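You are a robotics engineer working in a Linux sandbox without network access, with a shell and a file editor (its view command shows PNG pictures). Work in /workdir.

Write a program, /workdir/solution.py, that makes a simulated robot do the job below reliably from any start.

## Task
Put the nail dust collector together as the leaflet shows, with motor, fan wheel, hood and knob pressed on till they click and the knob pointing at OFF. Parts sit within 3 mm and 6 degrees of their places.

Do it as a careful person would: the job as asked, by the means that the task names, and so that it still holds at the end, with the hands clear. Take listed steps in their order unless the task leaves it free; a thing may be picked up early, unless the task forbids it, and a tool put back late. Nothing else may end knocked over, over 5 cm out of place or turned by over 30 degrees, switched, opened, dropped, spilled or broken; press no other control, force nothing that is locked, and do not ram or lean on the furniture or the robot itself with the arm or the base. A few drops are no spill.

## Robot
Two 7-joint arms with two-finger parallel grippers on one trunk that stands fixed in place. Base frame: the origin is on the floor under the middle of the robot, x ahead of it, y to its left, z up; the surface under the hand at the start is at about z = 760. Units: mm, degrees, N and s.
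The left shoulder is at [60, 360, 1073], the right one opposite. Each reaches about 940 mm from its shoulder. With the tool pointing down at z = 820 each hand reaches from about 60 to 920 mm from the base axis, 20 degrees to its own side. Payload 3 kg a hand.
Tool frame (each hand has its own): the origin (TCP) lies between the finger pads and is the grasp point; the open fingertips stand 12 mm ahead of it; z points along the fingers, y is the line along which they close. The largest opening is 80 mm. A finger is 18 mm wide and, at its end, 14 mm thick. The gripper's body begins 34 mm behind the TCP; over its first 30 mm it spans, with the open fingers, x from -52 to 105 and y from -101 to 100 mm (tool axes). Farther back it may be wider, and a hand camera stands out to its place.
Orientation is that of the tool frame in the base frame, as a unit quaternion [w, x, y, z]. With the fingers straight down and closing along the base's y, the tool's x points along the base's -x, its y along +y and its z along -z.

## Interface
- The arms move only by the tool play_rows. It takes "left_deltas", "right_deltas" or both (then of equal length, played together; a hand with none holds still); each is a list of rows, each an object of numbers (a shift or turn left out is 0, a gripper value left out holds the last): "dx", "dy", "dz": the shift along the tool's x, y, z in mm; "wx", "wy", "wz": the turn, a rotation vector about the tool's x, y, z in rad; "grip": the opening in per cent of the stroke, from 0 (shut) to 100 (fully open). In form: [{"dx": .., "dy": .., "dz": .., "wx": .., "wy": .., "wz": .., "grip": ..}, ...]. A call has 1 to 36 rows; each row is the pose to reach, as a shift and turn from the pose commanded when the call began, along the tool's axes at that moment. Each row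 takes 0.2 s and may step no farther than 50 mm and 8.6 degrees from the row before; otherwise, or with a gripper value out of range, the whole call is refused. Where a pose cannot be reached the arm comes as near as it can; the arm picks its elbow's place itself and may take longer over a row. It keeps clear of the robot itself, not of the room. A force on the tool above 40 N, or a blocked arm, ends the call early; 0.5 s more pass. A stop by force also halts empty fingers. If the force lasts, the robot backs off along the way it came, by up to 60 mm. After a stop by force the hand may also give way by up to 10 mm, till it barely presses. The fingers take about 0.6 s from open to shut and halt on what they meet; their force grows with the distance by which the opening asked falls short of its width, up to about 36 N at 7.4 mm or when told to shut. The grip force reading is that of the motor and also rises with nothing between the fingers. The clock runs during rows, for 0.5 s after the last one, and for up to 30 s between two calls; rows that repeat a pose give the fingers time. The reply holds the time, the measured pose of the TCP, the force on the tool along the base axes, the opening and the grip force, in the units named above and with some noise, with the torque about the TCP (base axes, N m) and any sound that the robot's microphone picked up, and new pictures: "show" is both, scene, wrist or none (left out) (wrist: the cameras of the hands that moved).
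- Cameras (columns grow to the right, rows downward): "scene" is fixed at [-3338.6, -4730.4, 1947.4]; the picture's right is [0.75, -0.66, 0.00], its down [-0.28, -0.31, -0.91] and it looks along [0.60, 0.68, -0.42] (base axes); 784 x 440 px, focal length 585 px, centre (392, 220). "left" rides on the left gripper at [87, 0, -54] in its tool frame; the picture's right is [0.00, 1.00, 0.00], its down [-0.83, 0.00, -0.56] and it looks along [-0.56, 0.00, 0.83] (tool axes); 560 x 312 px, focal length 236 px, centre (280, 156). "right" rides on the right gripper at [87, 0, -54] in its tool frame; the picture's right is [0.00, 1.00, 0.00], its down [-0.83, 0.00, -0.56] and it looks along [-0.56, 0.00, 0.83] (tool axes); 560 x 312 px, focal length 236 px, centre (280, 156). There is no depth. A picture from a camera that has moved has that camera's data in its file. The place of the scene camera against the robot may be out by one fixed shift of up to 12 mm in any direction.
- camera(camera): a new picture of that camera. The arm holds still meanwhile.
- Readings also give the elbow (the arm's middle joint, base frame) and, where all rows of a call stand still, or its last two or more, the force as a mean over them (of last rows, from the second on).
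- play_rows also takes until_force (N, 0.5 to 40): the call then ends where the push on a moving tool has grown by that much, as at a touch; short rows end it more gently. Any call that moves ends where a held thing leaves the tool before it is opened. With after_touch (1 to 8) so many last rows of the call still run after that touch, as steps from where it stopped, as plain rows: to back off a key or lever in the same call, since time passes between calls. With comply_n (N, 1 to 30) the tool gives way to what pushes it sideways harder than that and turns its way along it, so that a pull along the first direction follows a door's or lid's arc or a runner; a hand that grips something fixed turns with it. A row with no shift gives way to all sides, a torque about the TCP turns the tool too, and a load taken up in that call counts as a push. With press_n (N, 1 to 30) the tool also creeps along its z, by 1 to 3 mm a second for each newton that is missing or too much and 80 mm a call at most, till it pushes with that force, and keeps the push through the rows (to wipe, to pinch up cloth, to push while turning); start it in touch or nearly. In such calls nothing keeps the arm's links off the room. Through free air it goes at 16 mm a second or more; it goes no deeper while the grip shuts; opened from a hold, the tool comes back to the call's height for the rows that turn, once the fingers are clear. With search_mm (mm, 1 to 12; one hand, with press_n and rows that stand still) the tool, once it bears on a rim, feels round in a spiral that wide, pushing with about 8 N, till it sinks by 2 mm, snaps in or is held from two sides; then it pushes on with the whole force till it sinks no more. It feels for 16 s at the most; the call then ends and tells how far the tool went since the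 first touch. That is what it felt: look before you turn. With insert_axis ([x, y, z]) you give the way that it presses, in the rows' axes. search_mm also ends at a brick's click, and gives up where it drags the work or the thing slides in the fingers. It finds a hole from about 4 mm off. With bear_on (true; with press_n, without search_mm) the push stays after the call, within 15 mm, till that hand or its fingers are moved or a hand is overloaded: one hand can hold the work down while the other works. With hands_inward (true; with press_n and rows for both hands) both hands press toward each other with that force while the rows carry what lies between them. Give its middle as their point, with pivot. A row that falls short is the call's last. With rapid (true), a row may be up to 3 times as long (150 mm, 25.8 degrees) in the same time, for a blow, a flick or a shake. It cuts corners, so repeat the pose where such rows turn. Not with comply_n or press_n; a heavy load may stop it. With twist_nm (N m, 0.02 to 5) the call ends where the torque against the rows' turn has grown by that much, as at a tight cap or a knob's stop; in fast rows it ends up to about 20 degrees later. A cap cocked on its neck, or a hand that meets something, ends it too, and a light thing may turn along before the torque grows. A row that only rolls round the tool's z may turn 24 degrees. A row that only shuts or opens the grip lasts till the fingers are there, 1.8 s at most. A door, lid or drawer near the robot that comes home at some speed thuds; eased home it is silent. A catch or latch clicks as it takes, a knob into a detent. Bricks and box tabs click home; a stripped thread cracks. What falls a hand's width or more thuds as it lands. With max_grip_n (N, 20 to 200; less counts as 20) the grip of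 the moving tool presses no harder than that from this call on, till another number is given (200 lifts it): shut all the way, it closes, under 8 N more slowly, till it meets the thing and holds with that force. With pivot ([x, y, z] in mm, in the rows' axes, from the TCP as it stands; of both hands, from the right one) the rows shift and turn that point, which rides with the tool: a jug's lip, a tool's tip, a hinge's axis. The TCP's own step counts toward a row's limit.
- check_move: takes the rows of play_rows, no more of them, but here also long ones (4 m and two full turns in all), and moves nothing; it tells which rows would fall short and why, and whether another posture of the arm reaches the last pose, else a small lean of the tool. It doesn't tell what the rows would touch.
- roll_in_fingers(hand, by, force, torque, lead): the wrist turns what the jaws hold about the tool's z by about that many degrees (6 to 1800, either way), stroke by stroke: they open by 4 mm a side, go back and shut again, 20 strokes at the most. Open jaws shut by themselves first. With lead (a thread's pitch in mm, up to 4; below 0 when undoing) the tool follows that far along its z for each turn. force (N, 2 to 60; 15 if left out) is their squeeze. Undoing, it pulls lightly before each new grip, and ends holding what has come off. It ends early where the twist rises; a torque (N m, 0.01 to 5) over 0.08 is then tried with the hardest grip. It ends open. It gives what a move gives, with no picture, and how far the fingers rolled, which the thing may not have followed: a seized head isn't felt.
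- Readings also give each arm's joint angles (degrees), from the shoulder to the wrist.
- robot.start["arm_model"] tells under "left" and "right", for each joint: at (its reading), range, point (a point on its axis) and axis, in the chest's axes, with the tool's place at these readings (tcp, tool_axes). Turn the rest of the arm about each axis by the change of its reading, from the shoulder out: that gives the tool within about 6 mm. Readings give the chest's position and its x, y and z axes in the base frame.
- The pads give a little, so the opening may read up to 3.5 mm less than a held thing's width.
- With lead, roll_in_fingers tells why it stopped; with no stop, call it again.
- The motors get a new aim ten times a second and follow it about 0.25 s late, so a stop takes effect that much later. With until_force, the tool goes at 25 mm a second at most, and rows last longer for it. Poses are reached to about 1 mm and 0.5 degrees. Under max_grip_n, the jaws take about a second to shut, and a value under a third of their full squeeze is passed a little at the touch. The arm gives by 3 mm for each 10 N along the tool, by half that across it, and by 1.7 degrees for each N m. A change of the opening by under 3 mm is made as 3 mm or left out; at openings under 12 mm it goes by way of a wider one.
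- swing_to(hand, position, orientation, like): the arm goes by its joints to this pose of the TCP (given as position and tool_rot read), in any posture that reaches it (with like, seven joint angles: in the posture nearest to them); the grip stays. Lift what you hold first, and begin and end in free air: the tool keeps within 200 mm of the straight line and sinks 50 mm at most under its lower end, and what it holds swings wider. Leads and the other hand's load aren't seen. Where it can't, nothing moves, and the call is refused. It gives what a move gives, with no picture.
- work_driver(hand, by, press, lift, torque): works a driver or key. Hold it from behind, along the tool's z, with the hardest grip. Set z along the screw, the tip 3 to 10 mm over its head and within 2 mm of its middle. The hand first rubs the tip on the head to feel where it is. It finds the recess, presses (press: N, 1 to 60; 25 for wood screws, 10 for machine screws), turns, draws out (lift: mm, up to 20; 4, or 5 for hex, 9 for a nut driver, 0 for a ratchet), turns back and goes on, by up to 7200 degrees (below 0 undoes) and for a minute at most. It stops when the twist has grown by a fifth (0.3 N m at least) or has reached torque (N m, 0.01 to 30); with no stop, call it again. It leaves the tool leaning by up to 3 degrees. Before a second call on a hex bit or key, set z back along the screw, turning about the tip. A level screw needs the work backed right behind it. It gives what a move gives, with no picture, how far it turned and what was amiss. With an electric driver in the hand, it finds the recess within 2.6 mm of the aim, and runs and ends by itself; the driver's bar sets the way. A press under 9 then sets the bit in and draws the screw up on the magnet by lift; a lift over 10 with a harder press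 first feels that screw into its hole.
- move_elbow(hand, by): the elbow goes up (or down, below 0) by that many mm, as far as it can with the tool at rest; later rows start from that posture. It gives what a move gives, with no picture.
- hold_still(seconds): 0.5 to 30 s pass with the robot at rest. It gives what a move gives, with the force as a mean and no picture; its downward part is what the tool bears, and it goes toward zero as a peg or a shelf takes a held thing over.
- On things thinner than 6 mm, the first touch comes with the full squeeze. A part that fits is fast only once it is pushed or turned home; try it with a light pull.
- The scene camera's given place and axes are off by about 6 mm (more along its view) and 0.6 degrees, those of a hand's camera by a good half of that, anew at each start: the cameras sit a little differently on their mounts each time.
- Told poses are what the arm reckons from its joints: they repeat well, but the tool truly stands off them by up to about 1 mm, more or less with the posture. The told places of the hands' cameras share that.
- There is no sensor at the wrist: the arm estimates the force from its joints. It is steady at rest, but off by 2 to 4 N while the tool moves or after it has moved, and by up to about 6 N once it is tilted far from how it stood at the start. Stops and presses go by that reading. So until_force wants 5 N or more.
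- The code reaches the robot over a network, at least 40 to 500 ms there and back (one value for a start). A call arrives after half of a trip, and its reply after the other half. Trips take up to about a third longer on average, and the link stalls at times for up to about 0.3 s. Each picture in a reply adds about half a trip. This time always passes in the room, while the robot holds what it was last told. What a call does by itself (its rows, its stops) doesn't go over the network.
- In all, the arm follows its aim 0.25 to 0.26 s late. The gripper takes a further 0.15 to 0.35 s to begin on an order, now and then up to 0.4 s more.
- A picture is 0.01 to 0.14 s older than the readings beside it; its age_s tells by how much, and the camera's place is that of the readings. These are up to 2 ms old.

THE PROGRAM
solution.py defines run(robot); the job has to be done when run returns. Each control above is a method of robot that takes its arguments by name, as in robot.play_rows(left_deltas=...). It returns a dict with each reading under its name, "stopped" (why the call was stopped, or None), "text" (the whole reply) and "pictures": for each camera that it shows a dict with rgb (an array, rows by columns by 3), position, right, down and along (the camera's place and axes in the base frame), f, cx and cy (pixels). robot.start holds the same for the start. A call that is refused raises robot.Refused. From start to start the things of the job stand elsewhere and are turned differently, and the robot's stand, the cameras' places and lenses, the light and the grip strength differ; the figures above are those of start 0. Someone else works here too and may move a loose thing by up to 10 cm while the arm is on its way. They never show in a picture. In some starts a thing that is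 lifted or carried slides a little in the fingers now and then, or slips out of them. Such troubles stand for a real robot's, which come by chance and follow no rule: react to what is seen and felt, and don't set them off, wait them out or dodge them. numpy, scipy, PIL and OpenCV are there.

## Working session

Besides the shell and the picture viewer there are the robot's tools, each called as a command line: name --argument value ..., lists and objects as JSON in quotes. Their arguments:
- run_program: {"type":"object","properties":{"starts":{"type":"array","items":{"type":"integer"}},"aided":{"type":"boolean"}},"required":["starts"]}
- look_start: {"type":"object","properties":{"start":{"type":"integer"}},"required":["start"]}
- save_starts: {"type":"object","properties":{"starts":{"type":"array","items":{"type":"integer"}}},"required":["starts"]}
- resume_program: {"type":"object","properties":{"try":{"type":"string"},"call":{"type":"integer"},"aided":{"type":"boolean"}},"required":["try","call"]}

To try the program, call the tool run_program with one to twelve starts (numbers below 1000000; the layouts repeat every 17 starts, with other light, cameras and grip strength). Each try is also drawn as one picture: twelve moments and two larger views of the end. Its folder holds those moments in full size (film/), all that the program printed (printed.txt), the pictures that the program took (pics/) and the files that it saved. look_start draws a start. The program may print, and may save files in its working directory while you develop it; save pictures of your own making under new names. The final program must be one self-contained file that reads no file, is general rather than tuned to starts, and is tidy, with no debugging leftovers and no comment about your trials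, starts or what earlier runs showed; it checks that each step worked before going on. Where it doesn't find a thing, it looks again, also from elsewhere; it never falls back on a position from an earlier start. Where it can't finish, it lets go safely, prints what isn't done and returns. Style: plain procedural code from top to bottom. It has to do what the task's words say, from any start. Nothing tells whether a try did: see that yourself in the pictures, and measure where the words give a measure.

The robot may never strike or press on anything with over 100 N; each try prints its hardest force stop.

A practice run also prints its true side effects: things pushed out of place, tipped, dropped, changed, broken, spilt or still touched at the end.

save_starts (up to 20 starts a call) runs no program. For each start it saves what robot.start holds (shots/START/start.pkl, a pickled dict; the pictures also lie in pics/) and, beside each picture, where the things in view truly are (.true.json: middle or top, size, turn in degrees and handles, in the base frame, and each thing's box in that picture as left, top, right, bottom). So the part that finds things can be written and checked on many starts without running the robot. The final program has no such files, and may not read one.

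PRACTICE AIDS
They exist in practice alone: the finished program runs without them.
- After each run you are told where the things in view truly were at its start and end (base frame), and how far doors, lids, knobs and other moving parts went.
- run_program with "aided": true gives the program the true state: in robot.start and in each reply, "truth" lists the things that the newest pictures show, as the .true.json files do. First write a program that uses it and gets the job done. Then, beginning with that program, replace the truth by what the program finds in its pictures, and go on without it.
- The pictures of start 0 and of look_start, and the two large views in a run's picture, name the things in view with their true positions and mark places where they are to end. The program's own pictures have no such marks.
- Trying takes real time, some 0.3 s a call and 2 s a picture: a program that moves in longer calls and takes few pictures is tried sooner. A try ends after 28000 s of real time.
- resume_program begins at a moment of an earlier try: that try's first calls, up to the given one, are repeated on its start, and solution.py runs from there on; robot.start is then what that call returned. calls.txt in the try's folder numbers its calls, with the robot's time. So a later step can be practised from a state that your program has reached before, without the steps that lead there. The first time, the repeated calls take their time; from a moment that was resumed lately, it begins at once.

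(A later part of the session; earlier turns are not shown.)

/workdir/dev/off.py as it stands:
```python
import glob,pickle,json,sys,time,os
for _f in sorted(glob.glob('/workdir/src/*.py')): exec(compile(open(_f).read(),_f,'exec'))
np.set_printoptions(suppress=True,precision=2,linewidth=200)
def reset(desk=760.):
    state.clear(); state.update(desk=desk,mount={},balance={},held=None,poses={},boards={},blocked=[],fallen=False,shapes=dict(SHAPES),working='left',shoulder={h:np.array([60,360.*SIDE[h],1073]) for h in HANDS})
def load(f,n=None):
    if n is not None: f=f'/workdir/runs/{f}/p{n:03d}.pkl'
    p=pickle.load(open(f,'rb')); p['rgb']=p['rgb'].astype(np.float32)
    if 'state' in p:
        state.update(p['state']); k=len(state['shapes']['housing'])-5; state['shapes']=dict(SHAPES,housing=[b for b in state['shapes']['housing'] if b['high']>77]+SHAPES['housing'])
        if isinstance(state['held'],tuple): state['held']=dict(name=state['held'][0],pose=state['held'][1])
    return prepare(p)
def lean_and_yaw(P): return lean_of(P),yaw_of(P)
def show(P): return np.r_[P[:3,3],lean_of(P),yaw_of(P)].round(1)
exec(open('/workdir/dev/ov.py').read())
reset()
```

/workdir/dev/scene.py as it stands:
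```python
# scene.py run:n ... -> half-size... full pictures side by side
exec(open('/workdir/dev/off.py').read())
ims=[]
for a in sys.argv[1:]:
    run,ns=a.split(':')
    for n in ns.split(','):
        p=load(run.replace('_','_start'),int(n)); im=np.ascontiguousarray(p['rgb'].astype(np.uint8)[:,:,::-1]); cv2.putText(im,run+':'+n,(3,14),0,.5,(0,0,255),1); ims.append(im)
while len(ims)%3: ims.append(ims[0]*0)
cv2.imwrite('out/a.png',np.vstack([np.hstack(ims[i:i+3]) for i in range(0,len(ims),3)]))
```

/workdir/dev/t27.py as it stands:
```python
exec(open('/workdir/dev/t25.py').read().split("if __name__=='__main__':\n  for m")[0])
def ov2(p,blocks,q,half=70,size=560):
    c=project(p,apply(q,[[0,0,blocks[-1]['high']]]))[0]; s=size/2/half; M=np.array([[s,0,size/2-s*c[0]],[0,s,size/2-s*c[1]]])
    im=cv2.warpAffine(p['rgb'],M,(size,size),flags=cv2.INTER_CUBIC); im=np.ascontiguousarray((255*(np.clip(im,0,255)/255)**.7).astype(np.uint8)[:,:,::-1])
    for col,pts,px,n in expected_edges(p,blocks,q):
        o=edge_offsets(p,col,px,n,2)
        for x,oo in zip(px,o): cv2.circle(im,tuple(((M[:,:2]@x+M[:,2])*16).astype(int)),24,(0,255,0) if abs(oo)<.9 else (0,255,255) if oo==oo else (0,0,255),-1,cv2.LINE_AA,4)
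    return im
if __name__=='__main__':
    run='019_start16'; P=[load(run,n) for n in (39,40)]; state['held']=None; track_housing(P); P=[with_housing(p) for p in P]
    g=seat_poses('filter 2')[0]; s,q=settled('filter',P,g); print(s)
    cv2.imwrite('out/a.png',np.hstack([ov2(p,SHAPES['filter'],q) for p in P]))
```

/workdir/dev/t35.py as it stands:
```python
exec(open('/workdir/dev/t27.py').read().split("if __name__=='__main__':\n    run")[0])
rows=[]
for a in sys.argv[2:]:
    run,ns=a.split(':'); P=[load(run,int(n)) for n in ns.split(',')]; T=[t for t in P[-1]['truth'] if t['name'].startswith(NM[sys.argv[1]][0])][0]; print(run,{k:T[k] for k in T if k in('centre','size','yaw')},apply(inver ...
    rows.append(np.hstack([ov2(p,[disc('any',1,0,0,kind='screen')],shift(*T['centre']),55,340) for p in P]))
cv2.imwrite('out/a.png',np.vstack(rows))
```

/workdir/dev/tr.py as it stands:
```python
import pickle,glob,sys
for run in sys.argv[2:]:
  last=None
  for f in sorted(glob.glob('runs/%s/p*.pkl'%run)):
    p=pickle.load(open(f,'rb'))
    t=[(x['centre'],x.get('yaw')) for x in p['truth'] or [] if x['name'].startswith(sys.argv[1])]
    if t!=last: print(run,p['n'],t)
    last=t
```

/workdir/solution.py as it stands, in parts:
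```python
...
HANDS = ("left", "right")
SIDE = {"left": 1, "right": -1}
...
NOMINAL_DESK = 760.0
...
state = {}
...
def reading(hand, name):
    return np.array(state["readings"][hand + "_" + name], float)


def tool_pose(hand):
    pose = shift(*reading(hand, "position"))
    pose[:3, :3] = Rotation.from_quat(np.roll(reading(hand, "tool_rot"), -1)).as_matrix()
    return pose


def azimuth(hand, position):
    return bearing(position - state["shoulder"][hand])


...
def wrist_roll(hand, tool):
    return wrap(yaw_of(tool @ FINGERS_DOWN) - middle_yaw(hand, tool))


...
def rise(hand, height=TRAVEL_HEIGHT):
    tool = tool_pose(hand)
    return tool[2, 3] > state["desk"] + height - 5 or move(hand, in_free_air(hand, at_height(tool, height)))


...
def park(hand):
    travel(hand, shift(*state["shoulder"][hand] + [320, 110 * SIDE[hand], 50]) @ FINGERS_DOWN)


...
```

```bash
cd /workdir; sed -n '/#270 /,/#282 /p' runs/027_start0/log.txt | cut -c1-150; grep -n -B7 "< pick_up False" runs/027_start6/log.txt | cut -c1-190; python3 dev/tr.py speed 027_start6 027_start9; tail -22 runs/027_start9/log.txt | cut -c1-170; python3 dev/t35.py knob 027_start6:90,91,92,93,95,102,103 027_start9:85,86,87,88,89
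```

```text
    #270 t=637.0 play_ r n=3 p (714.30, -176.80, 950.50) F (0.80, -1.20, -1.00) w 50.00
    #271 t=641.2 play_ r n=18 p (714.80, -212.70, 900.10) F (1.20, -0.20, 0.00) w 50.00
    #272 t=645.0 play_ r n=16 until_force=12 p (714.70, -213.60, 825.70) F (0.70, -0.60, 0.60) w 50.00
    #273 pic67 right [714.7, -213.6, 825.7, -0.0, 0.0, 4.1] q [22.0, 40.0, -10.0, 98.0, 10.0, 42.0, 3.0]
    fit (pic67) moved [-0.1, -0.1, -0.0, -0.0, 0.0, 0.1] [0.9]
    #274 t=646.8 play_ r n=3 p (714.60, -213.50, 825.70) F (0.60, -0.70, 0.50) w 40.10
    #275 t=648.9 play_ r n=8 until_force=7 p (714.30, -213.50, 799.40) F (-0.10, -0.60, -0.20) w 40.10
    #276 t=650.5 play_ r n=3 p (714.30, -213.50, 799.50) F (0.30, -1.00, -0.10) w 27.40
    #277 t=651.9 play_ r n=4 p (714.30, -213.30, 825.80) F (1.40, -1.50, -0.20) w 19.60
    #278 t=653.5 play_ r n=3 p (714.30, -213.30, 825.70) F (1.40, -1.40, -0.40) w 40.10
  < pick_up False 0.1s
< move_part None 0.3s
> measure right hood
  > look_closely right hood [711.6, -173.4, 793.1, -0.0, 0.0, 4.1] True
    #279 t=654.9 play_ r n=4 p (714.10, -212.90, 900.40) F (1.10, -1.20, -0.30) w 40.10
    #280 t=656.9 play_ r n=7 p (712.20, -173.50, 950.50) F (0.20, -1.40, -0.10) w 40.10
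    #281 t=658.6 play_ r n=3 p (712.20, -173.60, 950.50) F (0.30, -1.20, 0.10) w 80.00
    #282 pic68 right [712.2, -173.6, 950.5, 0.4, 0.2, -18.9] q [28.0, 30.0, -14.0, 95.0, 9.0, 56.0, 29.0]
305-  < plan_move {cost:0.09, hand:left, grip:[0.0, 0.0, 16.0, -0.0, 0.0, 90.0], spot:None} 0.4s
306-  > pick_up guard {cost:0.09, hand:left, grip:[0.0, 0.0, 16.0, -0.0, 0.0, 90.0], spot:None}
307-    #139 t=349.7 play_ l n=3 p (699.00, 296.00, 953.30) F (1.80, -0.70, -1.10) w 50.00
308-    #140 t=354.8 play_ l n=22 p (701.40, 295.70, 903.40) F (1.90, -1.70, 0.20) w 50.00
309-    #141 t=359.3 play_ l n=19 until_force=12 p (701.60, 295.80, 817.10) F (0.30, -1.00, -0.20) w 50.00
310-    #142 pic36 left [701.6, 295.8, 817.1, 6.3, -0.8, -15.0] q [10.0, 37.0, -4.0, 105.0, -6.0, 38.0, -2.0]
311-    fit (pic36) moved [1.9, -0.6, 0.0, -0.0, 0.0, -0.0] [0.17]
312:  < pick_up False 0.1s
--
349-  < plan_move {cost:0.10, hand:left, grip:[0.0, 0.0, 16.0, -0.0, 0.0, 90.0], spot:None} 0.4s
350-  > pick_up guard {cost:0.10, hand:left, grip:[0.0, 0.0, 16.0, -0.0, 0.0, 90.0], spot:None}
351-    #154 t=397.9 play_ l n=3 p (701.00, 296.90, 953.10) F (0.80, -1.80, -0.70) w 50.00
352-    #155 t=402.4 play_ l n=19 p (685.30, 258.70, 903.50) F (0.80, -1.80, 0.80) w 50.00
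353-    #156 t=406.9 play_ l n=19 until_force=12 p (684.50, 258.10, 816.00) F (0.30, -1.90, 1.50) w 50.00
354-    #157 pic41 left [684.5, 258.1, 816.0, 0.1, -0.1, -5.2] q [6.0, 35.0, 3.0, 108.0, -3.0, 36.0, 6.0]
355-    fit (pic41) moved [-0.3, 0.9, -0.0, 0.0, -0.0, -1.4] [0.35]
356:  < pick_up False 0.1s
027_start6 1 [([626.0, 249.0, 778.0], 90.0)]
027_start6 33 [([608.0, 245.0, 778.0], 113.0)]
027_start6 82 [([672.0, 362.0, 783.0], -105.0)]
027_start6 95 [([525.0, -312.0, 815.0], 97.0)]
027_start6 96 [([510.0, -311.0, 778.0], 115.0)]
027_start9 1 [([569.0, 263.0, 774.0], 0.0)]
027_start9 64 [([552.0, 120.0, 768.0], -68.0)]
027_start9 75 [([525.0, 120.0, 768.0], -68.0)]
027_start9 79 [([527.0, 148.0, 768.0], -68.0)]
027_start9 84 [([632.0, -203.0, 809.0], -75.0)]
027_start9 85 [([643.0, -206.0, 774.0], -84.0)]
027_start9 88 [([243.0, 17.0, 14.0], -90.0)]
< move_part None 4.0s
> measure right knob
  > look_closely right knob [593.7, 89.2, 870.2, 1.1, 80.0, -78.1] False
    #374 t=950.2 play_ r n=14 p (600.80, 88.00, 901.60) F (1.40, 0.70, -1.30) w 36.90 right hand out of reach, approached as far as the arm can: row 1 (row 1: joint 1 at 
    #375 t=951.1 move_ r n=0 hand=right by=200 p (601.00, 87.90, 901.90) F (1.40, 0.70, -1.20) w 36.90
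    #376 t=952.9 play_ r n=3 p (601.00, 87.90, 901.90) F (1.50, 0.70, -1.20) w 80.00
    #377 pic88 right [601.0, 87.9, 901.9, 0.1, -19.1, 175.6] q [164.0, -85.0, -91.0, 98.0, -104.0, 86.0, -93.0]
    #378 t=954.1 play_ r n=28 p (602.30, 85.40, 904.50) F (0.80, 1.30, -1.10) w 80.00 right hand out of reach, approached as far as the arm can: row 2 (row 2: joint 1 at 
    #379 t=955.0 move_ r n=0 hand=right by=200 p (602.50, 85.30, 904.50) F (0.60, 1.30, -0.60) w 80.00
    #380 pic89 right [602.5, 85.3, 904.5, 0.3, -17.9, 165.0] q [164.0, -84.0, -91.0, 97.0, -102.0, 85.0, -83.0]
    > track_housing (pic88, pic89)
      fit (pic88, pic89) moved [0.4, -0.2, 1.1, -0.0, 0.0, 0.3] [0.66, 0.59]
    < track_housing True 0.0s
    > settled knob (pic88, pic89) [593.7, 89.2, 870.2, 1.1, 80.0, -78.1]
    < settled (0.03, [593.1, 88.3, 865.6, 3.3, 80.8, 20.5]) 0.2s
    > settled knob (pic88, pic89) [499.2, 87.1, 765.8, -0.1, -2.6, 102.1]
    < settled (0.17, [497.8, 86.7, 765.7, -0.0, -0.0, 98.6]) 0.2s
    #381 t=956.8 play_ r n=9 p (602.10, 84.90, 906.70) F (1.70, 0.80, -1.10) w 80.00 right hand out of reach, approached as far as the arm can: row 1 (row 1: joint 1 at i
    #382 t=957.7 move_ r n=0 hand=right by=200 p (602.40, 84.60, 906.70) F (1.80, 0.70, -1.20) w 80.00
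    #383 pic90 right [602.4, 84.6, 906.7, 0.3, -17.1, 166.3] q [164.0, -84.0, -91.0, 97.0, -101.0, 86.0, -85.0]
    #384 t=958.9 play_ r n=36 p (602.60, 83.80, 908.50) F (1.40, 0.20, -0.50) w 80.00 right hand out of reach, approached as far as the arm can: row 2 (row 2: joint 1 at 
#386 t=964.8 play_ r n=26 p (381.20, -471.10, 1122.00) F (0.70, 0.90, 0.10) w 80.00
027_start6 {'centre': [510.0, -311.0, 778.0], 'size': [28.0, 28.0, 16.0], 'yaw': 115.0} [ 355.94 -138.74   14.23]
027_start9 {'centre': [243.0, 17.0, 14.0], 'size': [28.0, 28.0, 16.0], 'yaw': -90.0} [  72.18 -410.34 -745.42]Traceback (most recent call last):
  File "/workdir/dev/t35.py", line 6, in <module>
    cv2.imwrite('out/a.png',np.vstack(rows))
                            ~~~~~~~~~^^^^^^
    return _nx.concatenate(arrs, 0, dtype=dtype, casting=casting)
           ~~~~~~~~~~~~~~~^^^^^^^^^^^^^^^^^^^^^^^^^^^^^^^^^^^^^^^
ValueError: all the input array dimensions except for the concatenation axis must match exactly, but along dimension 1, the array at index 0 has size 2380 and the array at index 1 has size 1700
```

View /workdir/out/a.png

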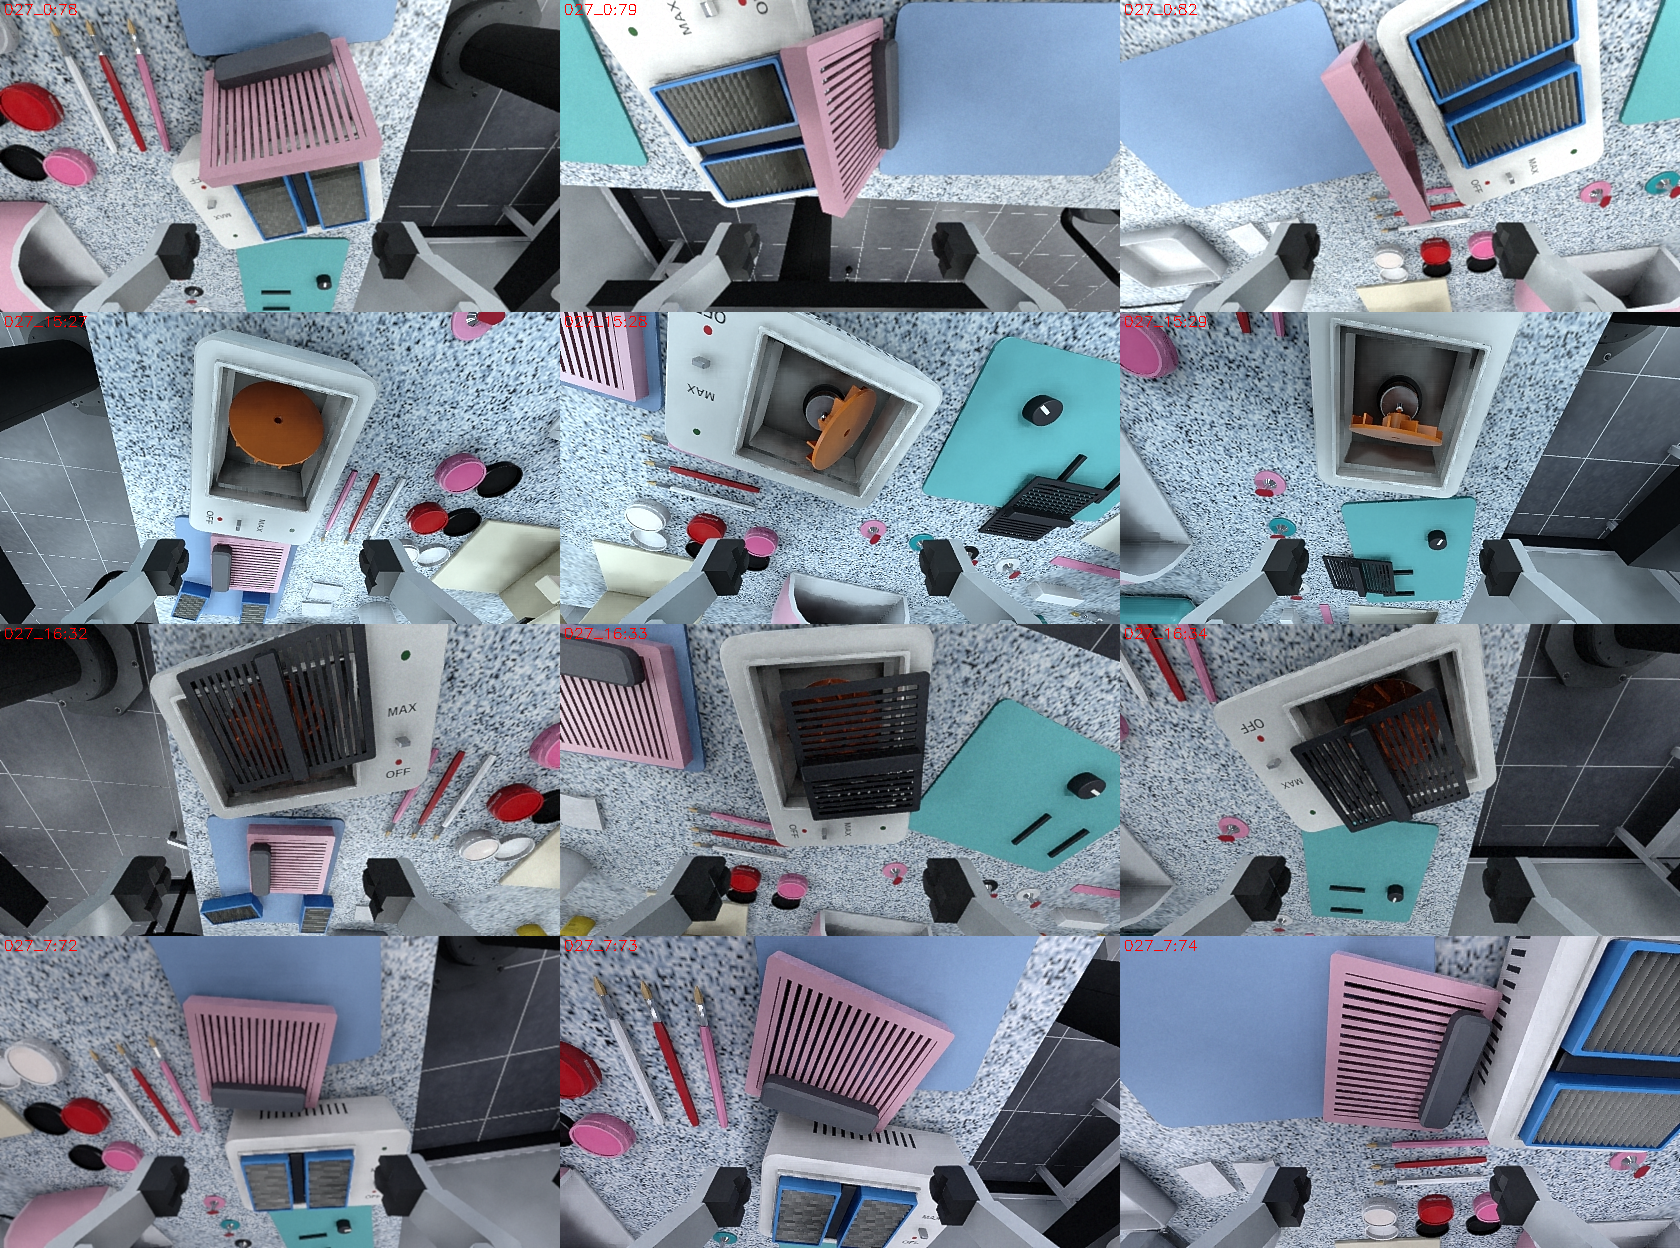

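```bash
cd /workdir; sed -n '/#361 /,/#373 /p' runs/027_start9/log.txt | cut -c1-260; echo; grep -h "pic[0-9]* \(left\|right\)" runs/02[017]_*/log.txt | python3 -c "
import sys,re,numpy as np
for h in ('left','right'): pass
L=sys.stdin.read().split('\n')
for h in ('left','right'):
    Q=np.array([eval(l.split(' q ')[1]) for l in L if ' '+h+' ' in l and ' q ' in l]); print(h,len(Q)); print(np.percentile(Q,[0,1,50,99,100],axis=0).round())
"; grep -c "out of reach" runs/02[017]_*/log.txt | grep -v ":0"; python3 dev/t35.py knob 027_start6:90,91,92,93,102,103 027_start9:68,69,70,85,86,87
```

```text
    #361 t=921.1 play_ l n=28 p (381.60, 470.00, 1126.50) F (1.10, 0.70, -0.50) w 80.00
    #362 t=922.7 play_ r n=3 p (381.50, -469.30, 1124.10) F (0.70, 2.00, -1.50) w 37.50
    #363 t=929.1 play_ r n=29 p (645.50, -206.80, 900.10) F (-0.30, 1.00, -0.50) w 37.50
    #364 t=933.7 play_ r n=20 until_force=12 p (646.30, -205.40, 808.70) F (1.30, 1.50, -0.60) w 37.50
    #365 pic87 right [646.3, -205.4, 808.7, 0.8, 26.4, 178.1] q [146.0, -73.0, -113.0, 86.0, -51.0, 88.0, -137.0]
    fit (pic87) moved [4.1, -0.6, -0.0, -0.0, -0.0, -0.6] [0.39]
    #366 t=936.1 play_ r n=8 until_force=7 p (645.30, -206.00, 782.10) F (1.50, 1.20, -0.80) w 37.50
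    #367 t=937.7 play_ r n=3 p (645.30, -206.00, 782.10) F (1.50, 1.20, -0.80) w 27.30
    #368 t=939.1 play_ r n=4 p (646.30, -206.60, 808.00) F (1.80, 1.20, -3.30) w 27.30
  < pick_up True 0.1s
  > set_down right [569.7, 286.5, 776.3, -0.0, 49.0, -78.0]
    #369 t=940.5 play_ r n=4 p (646.20, -206.30, 896.50) F (1.40, 0.00, -2.90) w 27.30
    #370 t=943.5 play_ r n=22 p (600.30, 89.10, 895.70) F (-1.20, 0.90, 0.90) w 27.00 right hand out of reach, approached as far as the arm can: row 11 (row 11: joint 1 at its end (1 is at the shoulder); short by 24.0 mm and 4.0 degrees)
    #371 t=946.6 play_ r n=36 until_force=6 p (599.20, 89.00, 877.40) F (0.20, 1.30, 1.40) w 27.00 STOP stopped in row 13 (right hand): the force on the tool changed by as much as was asked; the commanded pose now lies on the row's line, as far along as the to
    > let_go right
      #372 t=948.0 play_ r n=3 p (600.10, 88.50, 877.40) F (0.80, 1.00, 0.40) w 36.90 HEARD thud : thud
      #373 t=949.4 play_ r n=4 p (599.80, 88.90, 899.30) F (0.10, -0.30, -1.70) w 36.90

left 990
[[ -58.  -43. -162.   50.  -61.    6. -195.]
 [ -29.  -31. -100.   51.  -31.   12. -155.]
 [   9.   29.    4.  105.   -3.   50.  -19.]
 [ 132.   63.   32.  161.   44.   85.  111.]
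 [ 164.   69.   41.  168.   65.   93.  119.]]
right 795
[[ -47.  -85. -113.   48. -104.    8. -190.]
 [ -34.  -31.  -33.   50.  -33.   10. -156.]
 [  14.   34.   10.   94.   -5.   55.  -47.]
 [  54.   65.   34.  153.   22.   84.  108.]
 [ 164.   68.   44.  167.   49.   90.  111.]]
runs/027_start6/log.txt:7
runs/027_start9/log.txt:5
027_start6 {'centre': [510.0, -311.0, 778.0], 'size': [28.0, 28.0, 16.0], 'yaw': 115.0} [ 355.94 -138.74   14.23]
027_start9 {'centre': [643.0, -206.0, 774.0], 'size': [28.0, 28.0, 16.0], 'yaw': -84.0} [253.88  10.04  14.58]
```

View /workdir/out/a.png

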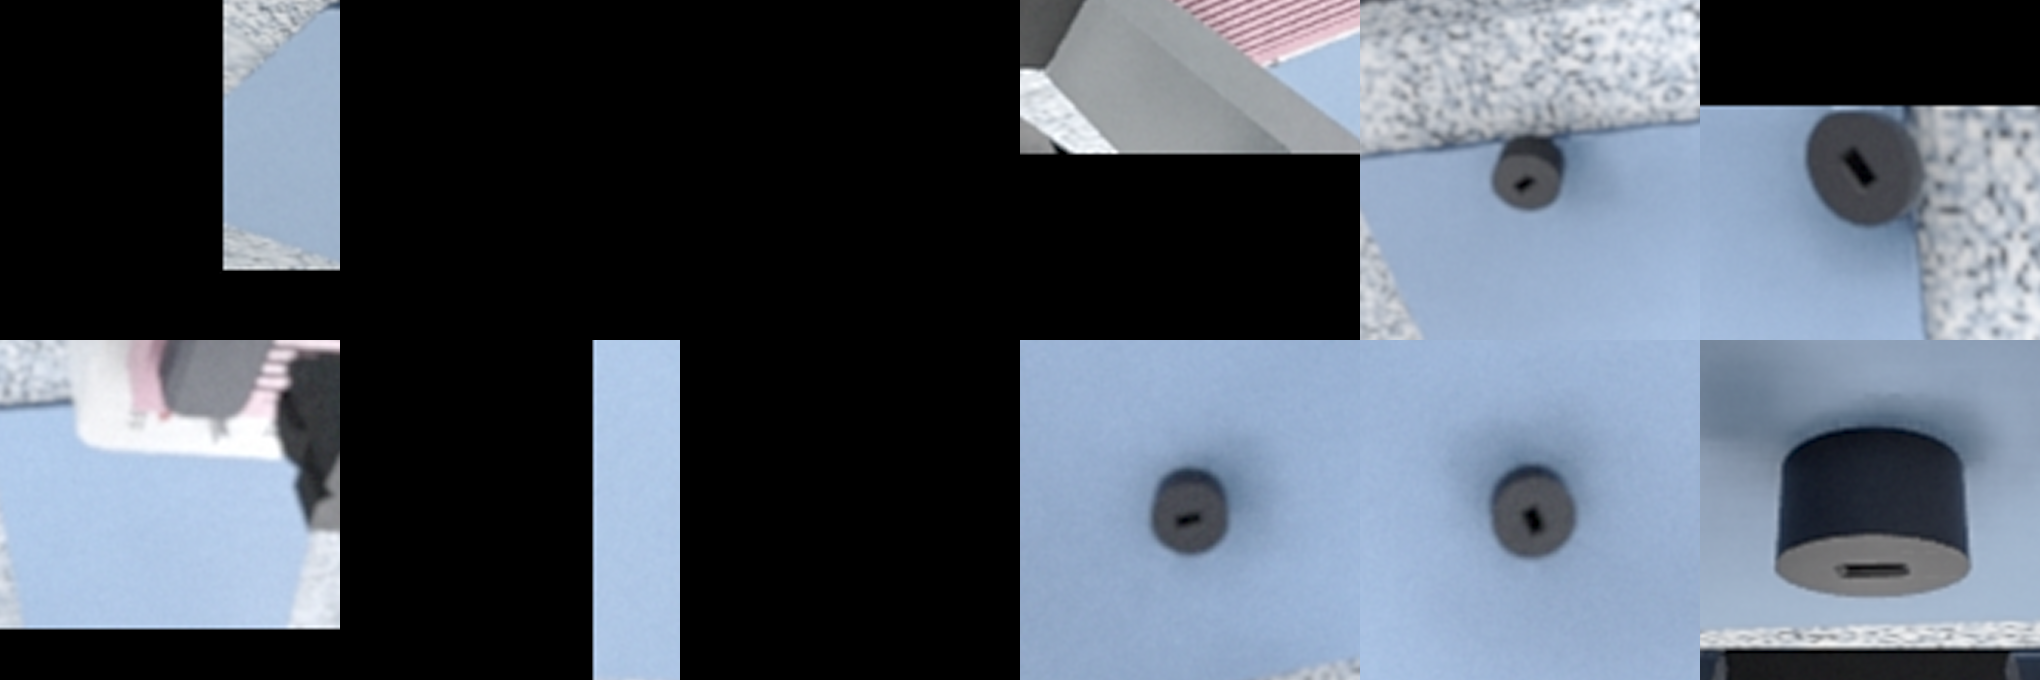

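```bash
cd /workdir; grep -E "pic(8[0-9]|9[0-9]) (left|right)|out of reach|move_ " runs/027_start6/log.txt | sed -n '/pic84/,$p' | cut -c1-215 | head -24; python3 - <<'E'
import pickle,glob
s=pickle.load(open(sorted(glob.glob('/workdir/shots/*/start.pkl'))[0],'rb'))
for h in ('left','right'):
    print(h,{k:v for k,v in s['arm_model'][h].items()})
E
```

```text
    #356 pic84 left [621.9, 138.8, 953.6, -0.1, -0.1, 88.4] q [27.0, 17.0, -6.0, 114.0, 2.0, 49.0, 108.0]
    #359 pic85 left [622.4, 139.1, 953.5, -0.2, -0.2, 178.7] q [-6.0, 20.0, 29.0, 114.0, -12.0, 49.0, -152.0]
    #361 pic86 left [685.1, 127.3, 953.3, -0.0, 0.2, -85.4] q [9.0, 28.0, 13.0, 98.0, -8.0, 55.0, -60.0]
    #363 pic87 left [684.7, 127.3, 953.3, -0.0, 0.1, 14.4] q [22.0, 27.0, -2.0, 98.0, 1.0, 55.0, 34.0]
    #365 pic88 left [685.0, 127.2, 952.5, 0.0, 0.2, 89.7] q [34.0, 28.0, -16.0, 98.0, 9.0, 55.0, 105.0]
    #368 pic89 left [685.6, 127.5, 953.1, -0.1, 0.2, 179.4] q [-4.0, 31.0, 28.0, 98.0, -17.0, 56.0, -150.0]
    #370 pic90 left [664.7, 304.4, 953.0, 0.0, -0.3, -46.7] q [-1.0, 18.0, 6.0, 113.0, -3.0, 49.0, -40.0]
    #372 pic91 left [665.3, 304.7, 953.1, -0.1, 0.2, 53.5] q [11.0, 18.0, -6.0, 113.0, 3.0, 50.0, 57.0]
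    #374 t=948.8 move_ l n=0 hand=left by=200 p (665.80, 304.90, 953.60) F (2.00, -1.00, -0.30) w 80.00
    #375 pic92 left [665.8, 304.9, 953.6, 0.1, -0.1, 128.0] q [48.0, 25.0, -46.0, 112.0, 22.0, 52.0, 118.0]
    #378 pic93 left [665.2, 305.0, 953.0, -0.1, 0.1, -141.4] q [12.0, 18.0, -7.0, 113.0, 3.0, 49.0, -138.0]
    #382 pic94 left [671.7, 362.3, 810.8, -2.5, -6.9, -20.7] q [17.0, 33.0, -16.0, 117.0, 26.0, 26.0, -40.0]
      #388 pic95 left [521.6, -312.0, 818.6, -0.4, -46.3, -179.6] q [72.0, 63.0, -18.0, 68.0, -44.0, 38.0, -80.0]
    #389 t=999.5 play_ l n=5 p (524.20, -312.40, 807.50) F (-0.30, -2.80, -1.00) w 27.30 left hand out of reach, approached as far as the arm can: row 4 (row 4: the arm is stretched; short by 6.0 mm and 10.0 degrees
    #390 t=1002.4 play_ l n=15 until_force=6 p (522.30, -311.50, 791.90) F (-0.50, -2.10, -0.90) w 27.30 STOP stopped in row 11 (left hand): the force on the tool changed by as much as was asked; the commanded pose 
    #394 t=1008.5 play_ l n=14 p (516.30, -302.40, 913.60) F (0.90, -1.20, -0.80) w 37.20 left hand out of reach, approached as far as the arm can: row 3 (row 3: the arm would meet the other arm; short by 3.0 mm and
    #396 pic96 left [516.7, -302.3, 914.1, 11.7, -29.5, -171.3] q [78.0, 63.0, -31.0, 54.0, -4.0, 64.0, -106.0]
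    #397 t=1011.4 play_ l n=26 p (516.80, -302.20, 913.80) F (0.00, -2.90, -1.00) w 79.80 left hand out of reach, approached as far as the arm can: row 1 (row 1: the arm would meet the other arm; short by 2.0 mm and
    #398 pic97 left [516.8, -302.2, 913.8, 11.9, -29.3, -170.7] q [78.0, 63.0, -31.0, 54.0, -4.0, 64.0, -106.0]
    #399 t=1013.2 play_ l n=11 p (516.70, -302.30, 914.00) F (0.00, -3.00, -1.10) w 79.80 left hand out of reach, approached as far as the arm can: row 1 (row 1: the arm would meet the other arm; short by 5.0 mm and
    #400 pic98 left [516.7, -302.3, 914.0, 11.9, -29.4, -170.8] q [78.0, 63.0, -31.0, 54.0, -4.0, 64.0, -106.0]
    #401 t=1014.4 play_ l n=36 p (516.70, -302.30, 914.00) F (0.00, -2.90, -1.00) w 79.80 left hand out of reach, approached as far as the arm can: row 1 (row 1: the arm would meet the other arm; short by 1.0 mm and
    #402 pic99 left [516.7, -302.3, 914.0, 11.9, -29.4, -170.8] q [78.0, 63.0, -31.0, 54.0, -4.0, 64.0, -106.0]
    #414 t=1056.0 move_ r n=0 hand=right by=200 p (445.70, -228.30, 953.40) F (-0.10, -0.90, -1.00) w 80.00
left {'at': [21.1, 1.12, 4.4, 115.86, -0.06, 62.99, 25.52], 'range': [[-164.0, 164.0], [-99.0, 99.0], [-164.0, 164.0], [6.0, 174.0], [-164.0, 164.0], [-33.0, 179.0], [-209.0, 119.0]], 'point': [[60.0, 360.0, 0.0], [60.0, 360.0, 0.0], [65.8, 357.8, 315.9], [140.2, 322.3, 314.3], [482.8, 158.7, 213.7], [482.8, 158.7, 213.7], [562.3, 120.7, 106.8]], 'axis': [[0.0, 0.0, -1.0], [0.3599, 0.933, 0.0], [-0.0182, 0.007, -0.9998], [0.4305, 0.9026, -0.0015], [-0.8041, 0.3843, 0.4535], [0.4309, 0.9024, -0.0005], [-0.0004, 0.0008, 1.0]], 'slides': [False, False, False, False, False, False, False], 'tcp': [562.3, 120.6, 6.8], 'tool_axes': [[-1.0, 0.0, -0.0004], [0.0, 1.0, -0.0008], [0.0004, -0.0008, -1.0]]}
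right {'at': [2.92, -10.36, 4.29, 122.01, 0.8, 68.3, 6.77], 'range': [[-164.0, 164.0], [-99.0, 99.0], [-164.0, 164.0], [6.0, 174.0], [-164.0, 164.0], [-33.0, 179.0], [-209.0, 119.0]], 'point': [[60.0, -360.0, 0.0], [60.0, -360.0, 0.0], [3.3, -362.9, 310.8], [83.8, -352.6, 325.6], [468.2, -305.3, 260.5], [468.2, -305.3, 260.5], [555.6, -294.9, 153.5]], 'axis': [[0.0, 0.0, 1.0], [-0.051, 0.9987, 0.0], [-0.1796, -0.0092, 0.9837], [-0.1243, 0.9922, -0.0134], [0.9227, 0.1106, -0.3693], [-0.1192, 0.9929, -0.0004], [0.0006, -0.0004, -1.0]], 'slides': [False, False, False, False, False, False, False], 'tcp': [555.7, -294.9, 53.5], 'tool_axes': [[-1.0, -0.0012, -0.0006], [-0.0012, 1.0, -0.0004], [0.0006, -0.0004, -1.0]]}
```

```bash
cd /workdir; grep -E "pic[0-9]* (left|right)" runs/02[0127]_*/log.txt runs/019_*/log.txt | python3 -c "
import sys
seen=set()
for l in sys.stdin:
    if ' q ' in l:
        q=eval(l.split(' q ')[1])
        if abs(q[2])>55 and l[:16] not in seen: seen.add(l[:16]); print(l.strip()[:170])
"; cat src/*.py > solution.py; cat >> solution.py <<'E'
def run(robot):
    chest, chest_axes = np.array(robot.start["chest position"]), np.array(robot.start["chest axes"])
    state.update(robot=robot, readings=dict(robot.start), desk=NOMINAL_DESK, mount={}, balance={}, poses={}, clicked=False, shoulder={h: np.array([60,360.*SIDE[h],1073]) for h in HANDS})
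    h='right'; print(reading(h,'joint angles'))
    rise(h,220); print(reading(h,'joint angles'),reading(h,'position'))
    def sw():
        t=tool_pose(h); like=[-SIDE[h]*azimuth(h,t[:3,3]),20,0,110,0,50,-45+SIDE[h]*wrist_roll(h,t)]; print('like',like)
        try:
            r=robot.swing_to(hand=h,position=reading(h,'position').tolist(),orientation=reading(h,'tool_rot').tolist(),like=[float(x) for x in like]); state['readings'].update(r); print(r['text'][:900]); return True
        except robot.Refused as e: print('refused',e)
    if not sw():
        state["readings"].update(robot.move_elbow(hand=h, by=200)); print(reading(h,'joint angles'))
        if not sw():
            park(h); print(reading(h,'joint angles')); sw()
    print(reading(h,'joint angles'))
E
```

```text
runs/027_start0/log.txt:  #351 pic90 left [641.4, 243.2, 1091.2, -0.2, 0.1, -161.2] q [64.0, 12.0, -56.0, 106.0, 11.0, 67.0, -158.0]
runs/027_start6/log.txt:  #430 pic110 left [669.3, 36.1, 1093.9, -0.0, 0.2, -177.8] q [164.0, -43.0, -114.0, 78.0, -38.0, 83.0, -130.0]
runs/027_start9/log.txt:    #365 pic87 right [646.3, -205.4, 808.7, 0.8, 26.4, 178.1] q [146.0, -73.0, -113.0, 86.0, -51.0, 88.0, -137.0]
runs/019_start8/log.txt:  #128 pic50 left [508.1, 422.6, 939.7, -0.2, -0.2, 153.4] q [52.0, -8.0, -60.0, 145.0, -11.0, 39.0, -207.0]
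```

resume_program --try "027_start9" --call 363 --aided true

```text
start 9: the program ran to its end; ended at 936 s after 2 calls; force stops 0; side effects: none; picture: runs/028_start9/film.png
truly, at the start (base frame, mm): dust collector housing middle [657.0, 25.0, 798.0], turned -96.0 degrees; fan guard middle [649.0, 396.0, 778.0], turned -85.0 degrees; filter cassette middle [564.0, -338.0, 777.0], turned -81.0 degrees; filter cassette middle [693.0, -344.0, 777.0], turned 5.0 degrees; fan motor middle [571.0, 188.0, 783.0], turned -90.0 degrees; fan wheel middle [657.0, 215.0, 776.0], turned -22.0 degrees; grille hood middle [604.0, -190.0, 783.0], turned -61.0 degrees; speed knob middle [569.0, 263.0, 774.0], turned 0.0 degrees; blue parts board middle [642.0, -261.0, 763.0], turned -85.0 degrees; teal parts board middle [631.0, 283.0, 766.0], turned -90.0 degrees; cotton pad middle [821.0, -364.0, 763.0], its own corners [[786.0, -341.0, 763.0], [796.0, -391.0, 763.0], [857.0, -386.0, 763.0], [846.0, -337.0, 763.0]], 100% lying open; cotton pad middle [821.0, -295.0, 764.0], its own corners [[790.0, -267.0, 763.0], [791.0, -316.0, 763.0], [852.0, -323.0, 763.0], [850.0, -273.0, 763.0]], 100% lying open; instrument tray middle [827.0, -512.0, 775.0], turned -90.0 degrees
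truly, at the end (base frame, mm): dust collector housing middle [657.0, 26.0, 798.0], turned -96.0 degrees; fan guard middle [659.0, 47.0, 821.0], turned -96.0 degrees; filter cassette middle [663.0, 82.0, 828.0], turned -96.0 degrees; filter cassette middle [656.0, 14.0, 828.0], turned -95.0 degrees; fan motor middle [659.0, 47.0, 785.0], turned -95.0 degrees; fan wheel middle [659.0, 47.0, 801.0], turned -28.0 degrees; grille hood middle [659.0, 47.0, 843.0], turned -96.0 degrees; speed knob middle [643.0, -206.0, 774.0], turned -84.0 degrees; blue parts board middle [642.0, -263.0, 763.0], turned -85.0 degrees; gel brush middle [776.0, -82.0, 764.0], turned -92.0 degrees; cotton pad middle [821.0, -295.0, 764.0], its own corners [[790.0, -267.0, 763.0], [791.0, -316.0, 763.0], [852.0, -323.0, 763.0], [850.0, -273.0, 763.0]], 100% lying open; gel brush middle [810.0, -82.0, 764.0], turned -89.0 degrees; cotton pad middle [821.0, -364.0, 763.0], its own corners [[786.0, -341.0, 763.0], [796.0, -391.0, 763.0], [857.0, -386.0, 763.0], [846.0, -337.0, 763.0]], 100% lying open; gel brush middle [844.0, -82.0, 764.0], turned -90.0 degrees; top coat pot middle [906.0, -151.0, 769.0], turned -90.0 degrees; acetone pump middle [947.0, -351.0, 855.0], slid to -0.0 (shut 0.0, open 8.0)
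truly, parts that move: acetone pump slides from 0 (shut) to 8 (open) mm: -0 at the start, -0 to -0 on the way, -0 at the end
[ 143.9  -66.2 -108.    86.2  -45.8   94.3 -136.4]
[ 143.6  -61.7 -103.2   82.6  -42.   101.4 -136.3] [ 645.7 -206.5  980.5]
like [np.float64(14.68576520025111), 20, 0, 110, 0, 50, np.float64(-162.96155599836084)]
clock: 935.5
left_position: [381.7, 469.9, 1126.7]
left_tool_rot: [0.0, 0.0, 1.0, 0.003]
left_wrist_force: [1.4, 1.6, 0.0]
left_ft_torque: [-0.08, 0.0, 0.0]
left_width: 80.0
left_finger_force: 0.0
left_joint angles: [-11.9, -40.2, -5.6, 147.1, -4.2, 72.9, -14.9]
left_elbow: [-80.1, 339.0, 1366.9]
right_position: [645.7, -206.3, 980.1]
right_tool_rot: [-0.003, 0.974, -0.021, -0.227]
right_wrist_force: [1.1, 0.2, -0.8]
right_ft_torque: [-0.13, 0.1, 0.09]
right_width: 37.5
right_finger_force: 0.0
right_joint angles: [0.1, 32.0, 15.8, 85.4, -0.7, 88.8, -161.9]
right_elbow: [295.0, -337.0, 1299.0]
chest position: [0.1, -0.1, 1072.9]
chest axes: [[1.0, 0.0, 0.0], [0.0, 1.0, 0.0], [0.0, 0.0, 1.0]]
[ 1.000e-01  3.200e+01  1.580e+01  8.540e+01 -7.000e-01  8.880e+01
 -1.619e+02]
```

```bash
cd /workdir; grep -B5 "< pick_up False" runs/027_start11/log.txt | grep -E "#|fit" | cut -c1-150; python3 dev/scene.py 027_11:45,47,64
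```

```text
    #188 t=438.3 play_ r n=15 until_force=12 p (628.70, -139.60, 838.20) F (-1.00, 2.40, 1.50) w 61.90
    #189 pic47 right [628.7, -139.6, 838.2, 31.5, -5.9, 6.9] q [-2.0, 30.0, 21.0, 120.0, 49.0, 24.0, -35.0]
    fit (pic47) moved [-0.1, 0.0, -0.0, -0.0, 0.0, -0.1] [0.72]
    #190 t=440.3 play_ r n=8 until_force=7 p (628.00, -131.30, 824.50) F (-0.80, 0.40, 0.20) w 61.90 STOP stopped in row 7 (right hand): the force on 
    #191 t=441.6 play_ r n=4 p (627.80, -131.90, 905.90) F (-0.30, 1.30, 0.60) w 61.90
    #199 t=459.6 play_ r n=15 until_force=12 p (631.40, -137.90, 836.60) F (-0.70, 1.00, 1.80) w 61.90
    #200 pic50 right [631.4, -137.9, 836.6, 29.5, 6.1, 11.9] q [0.0, 33.0, 16.0, 113.0, 35.0, 39.0, -26.0]
    fit (pic50) moved [0.1, -0.4, -0.0, 0.0, 0.0, -0.0] [0.71]
    #201 t=461.4 play_ r n=8 until_force=7 p (630.40, -130.80, 824.30) F (0.40, 1.00, 1.40) w 61.90 STOP stopped in row 6 (right hand): the force on t
    #202 t=462.8 play_ r n=4 p (629.90, -131.10, 907.10) F (-1.10, 1.10, 0.40) w 61.90
    #210 t=481.8 play_ r n=15 until_force=12 p (632.20, -137.60, 837.50) F (1.00, 0.40, 2.80) w 61.90
    #211 pic53 right [632.2, -137.6, 837.5, 29.5, 6.1, -167.8] q [-26.0, 42.0, 44.0, 114.0, 5.0, 34.0, -186.0]
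    fit (pic53) moved [0.0, 0.0, 0.0, -0.0, 0.0, -0.0] [0.83]
    #212 t=483.7 play_ r n=8 until_force=7 p (630.50, -130.40, 824.50) F (-1.30, 0.10, 1.40) w 61.90 STOP stopped in row 6 (right hand): the force on 
    #213 t=485.1 play_ r n=4 p (630.00, -130.50, 906.50) F (1.30, 1.00, -0.30) w 61.90
    #256 t=620.2 play_ r n=3 p (606.20, -119.70, 803.70) F (-0.60, 1.00, 0.50) w 16.90 STOP stopped in row 1 (right hand): the force on the tool passe
    #257 t=621.5 play_ r n=4 p (606.50, -120.00, 804.80) F (-0.60, -0.10, 0.70) w 16.90
    #258 t=622.9 play_ r n=3 p (607.10, -120.60, 806.40) F (0.80, -2.10, 3.50) w 0.00
    #259 t=624.6 play_ r n=3 p (606.30, -119.80, 805.00) F (-0.20, 0.70, -0.50) w 61.50
    #260 t=625.8 play_ r n=3 p (604.10, -118.00, 824.60) F (-1.20, 1.50, -0.40) w 61.50
```

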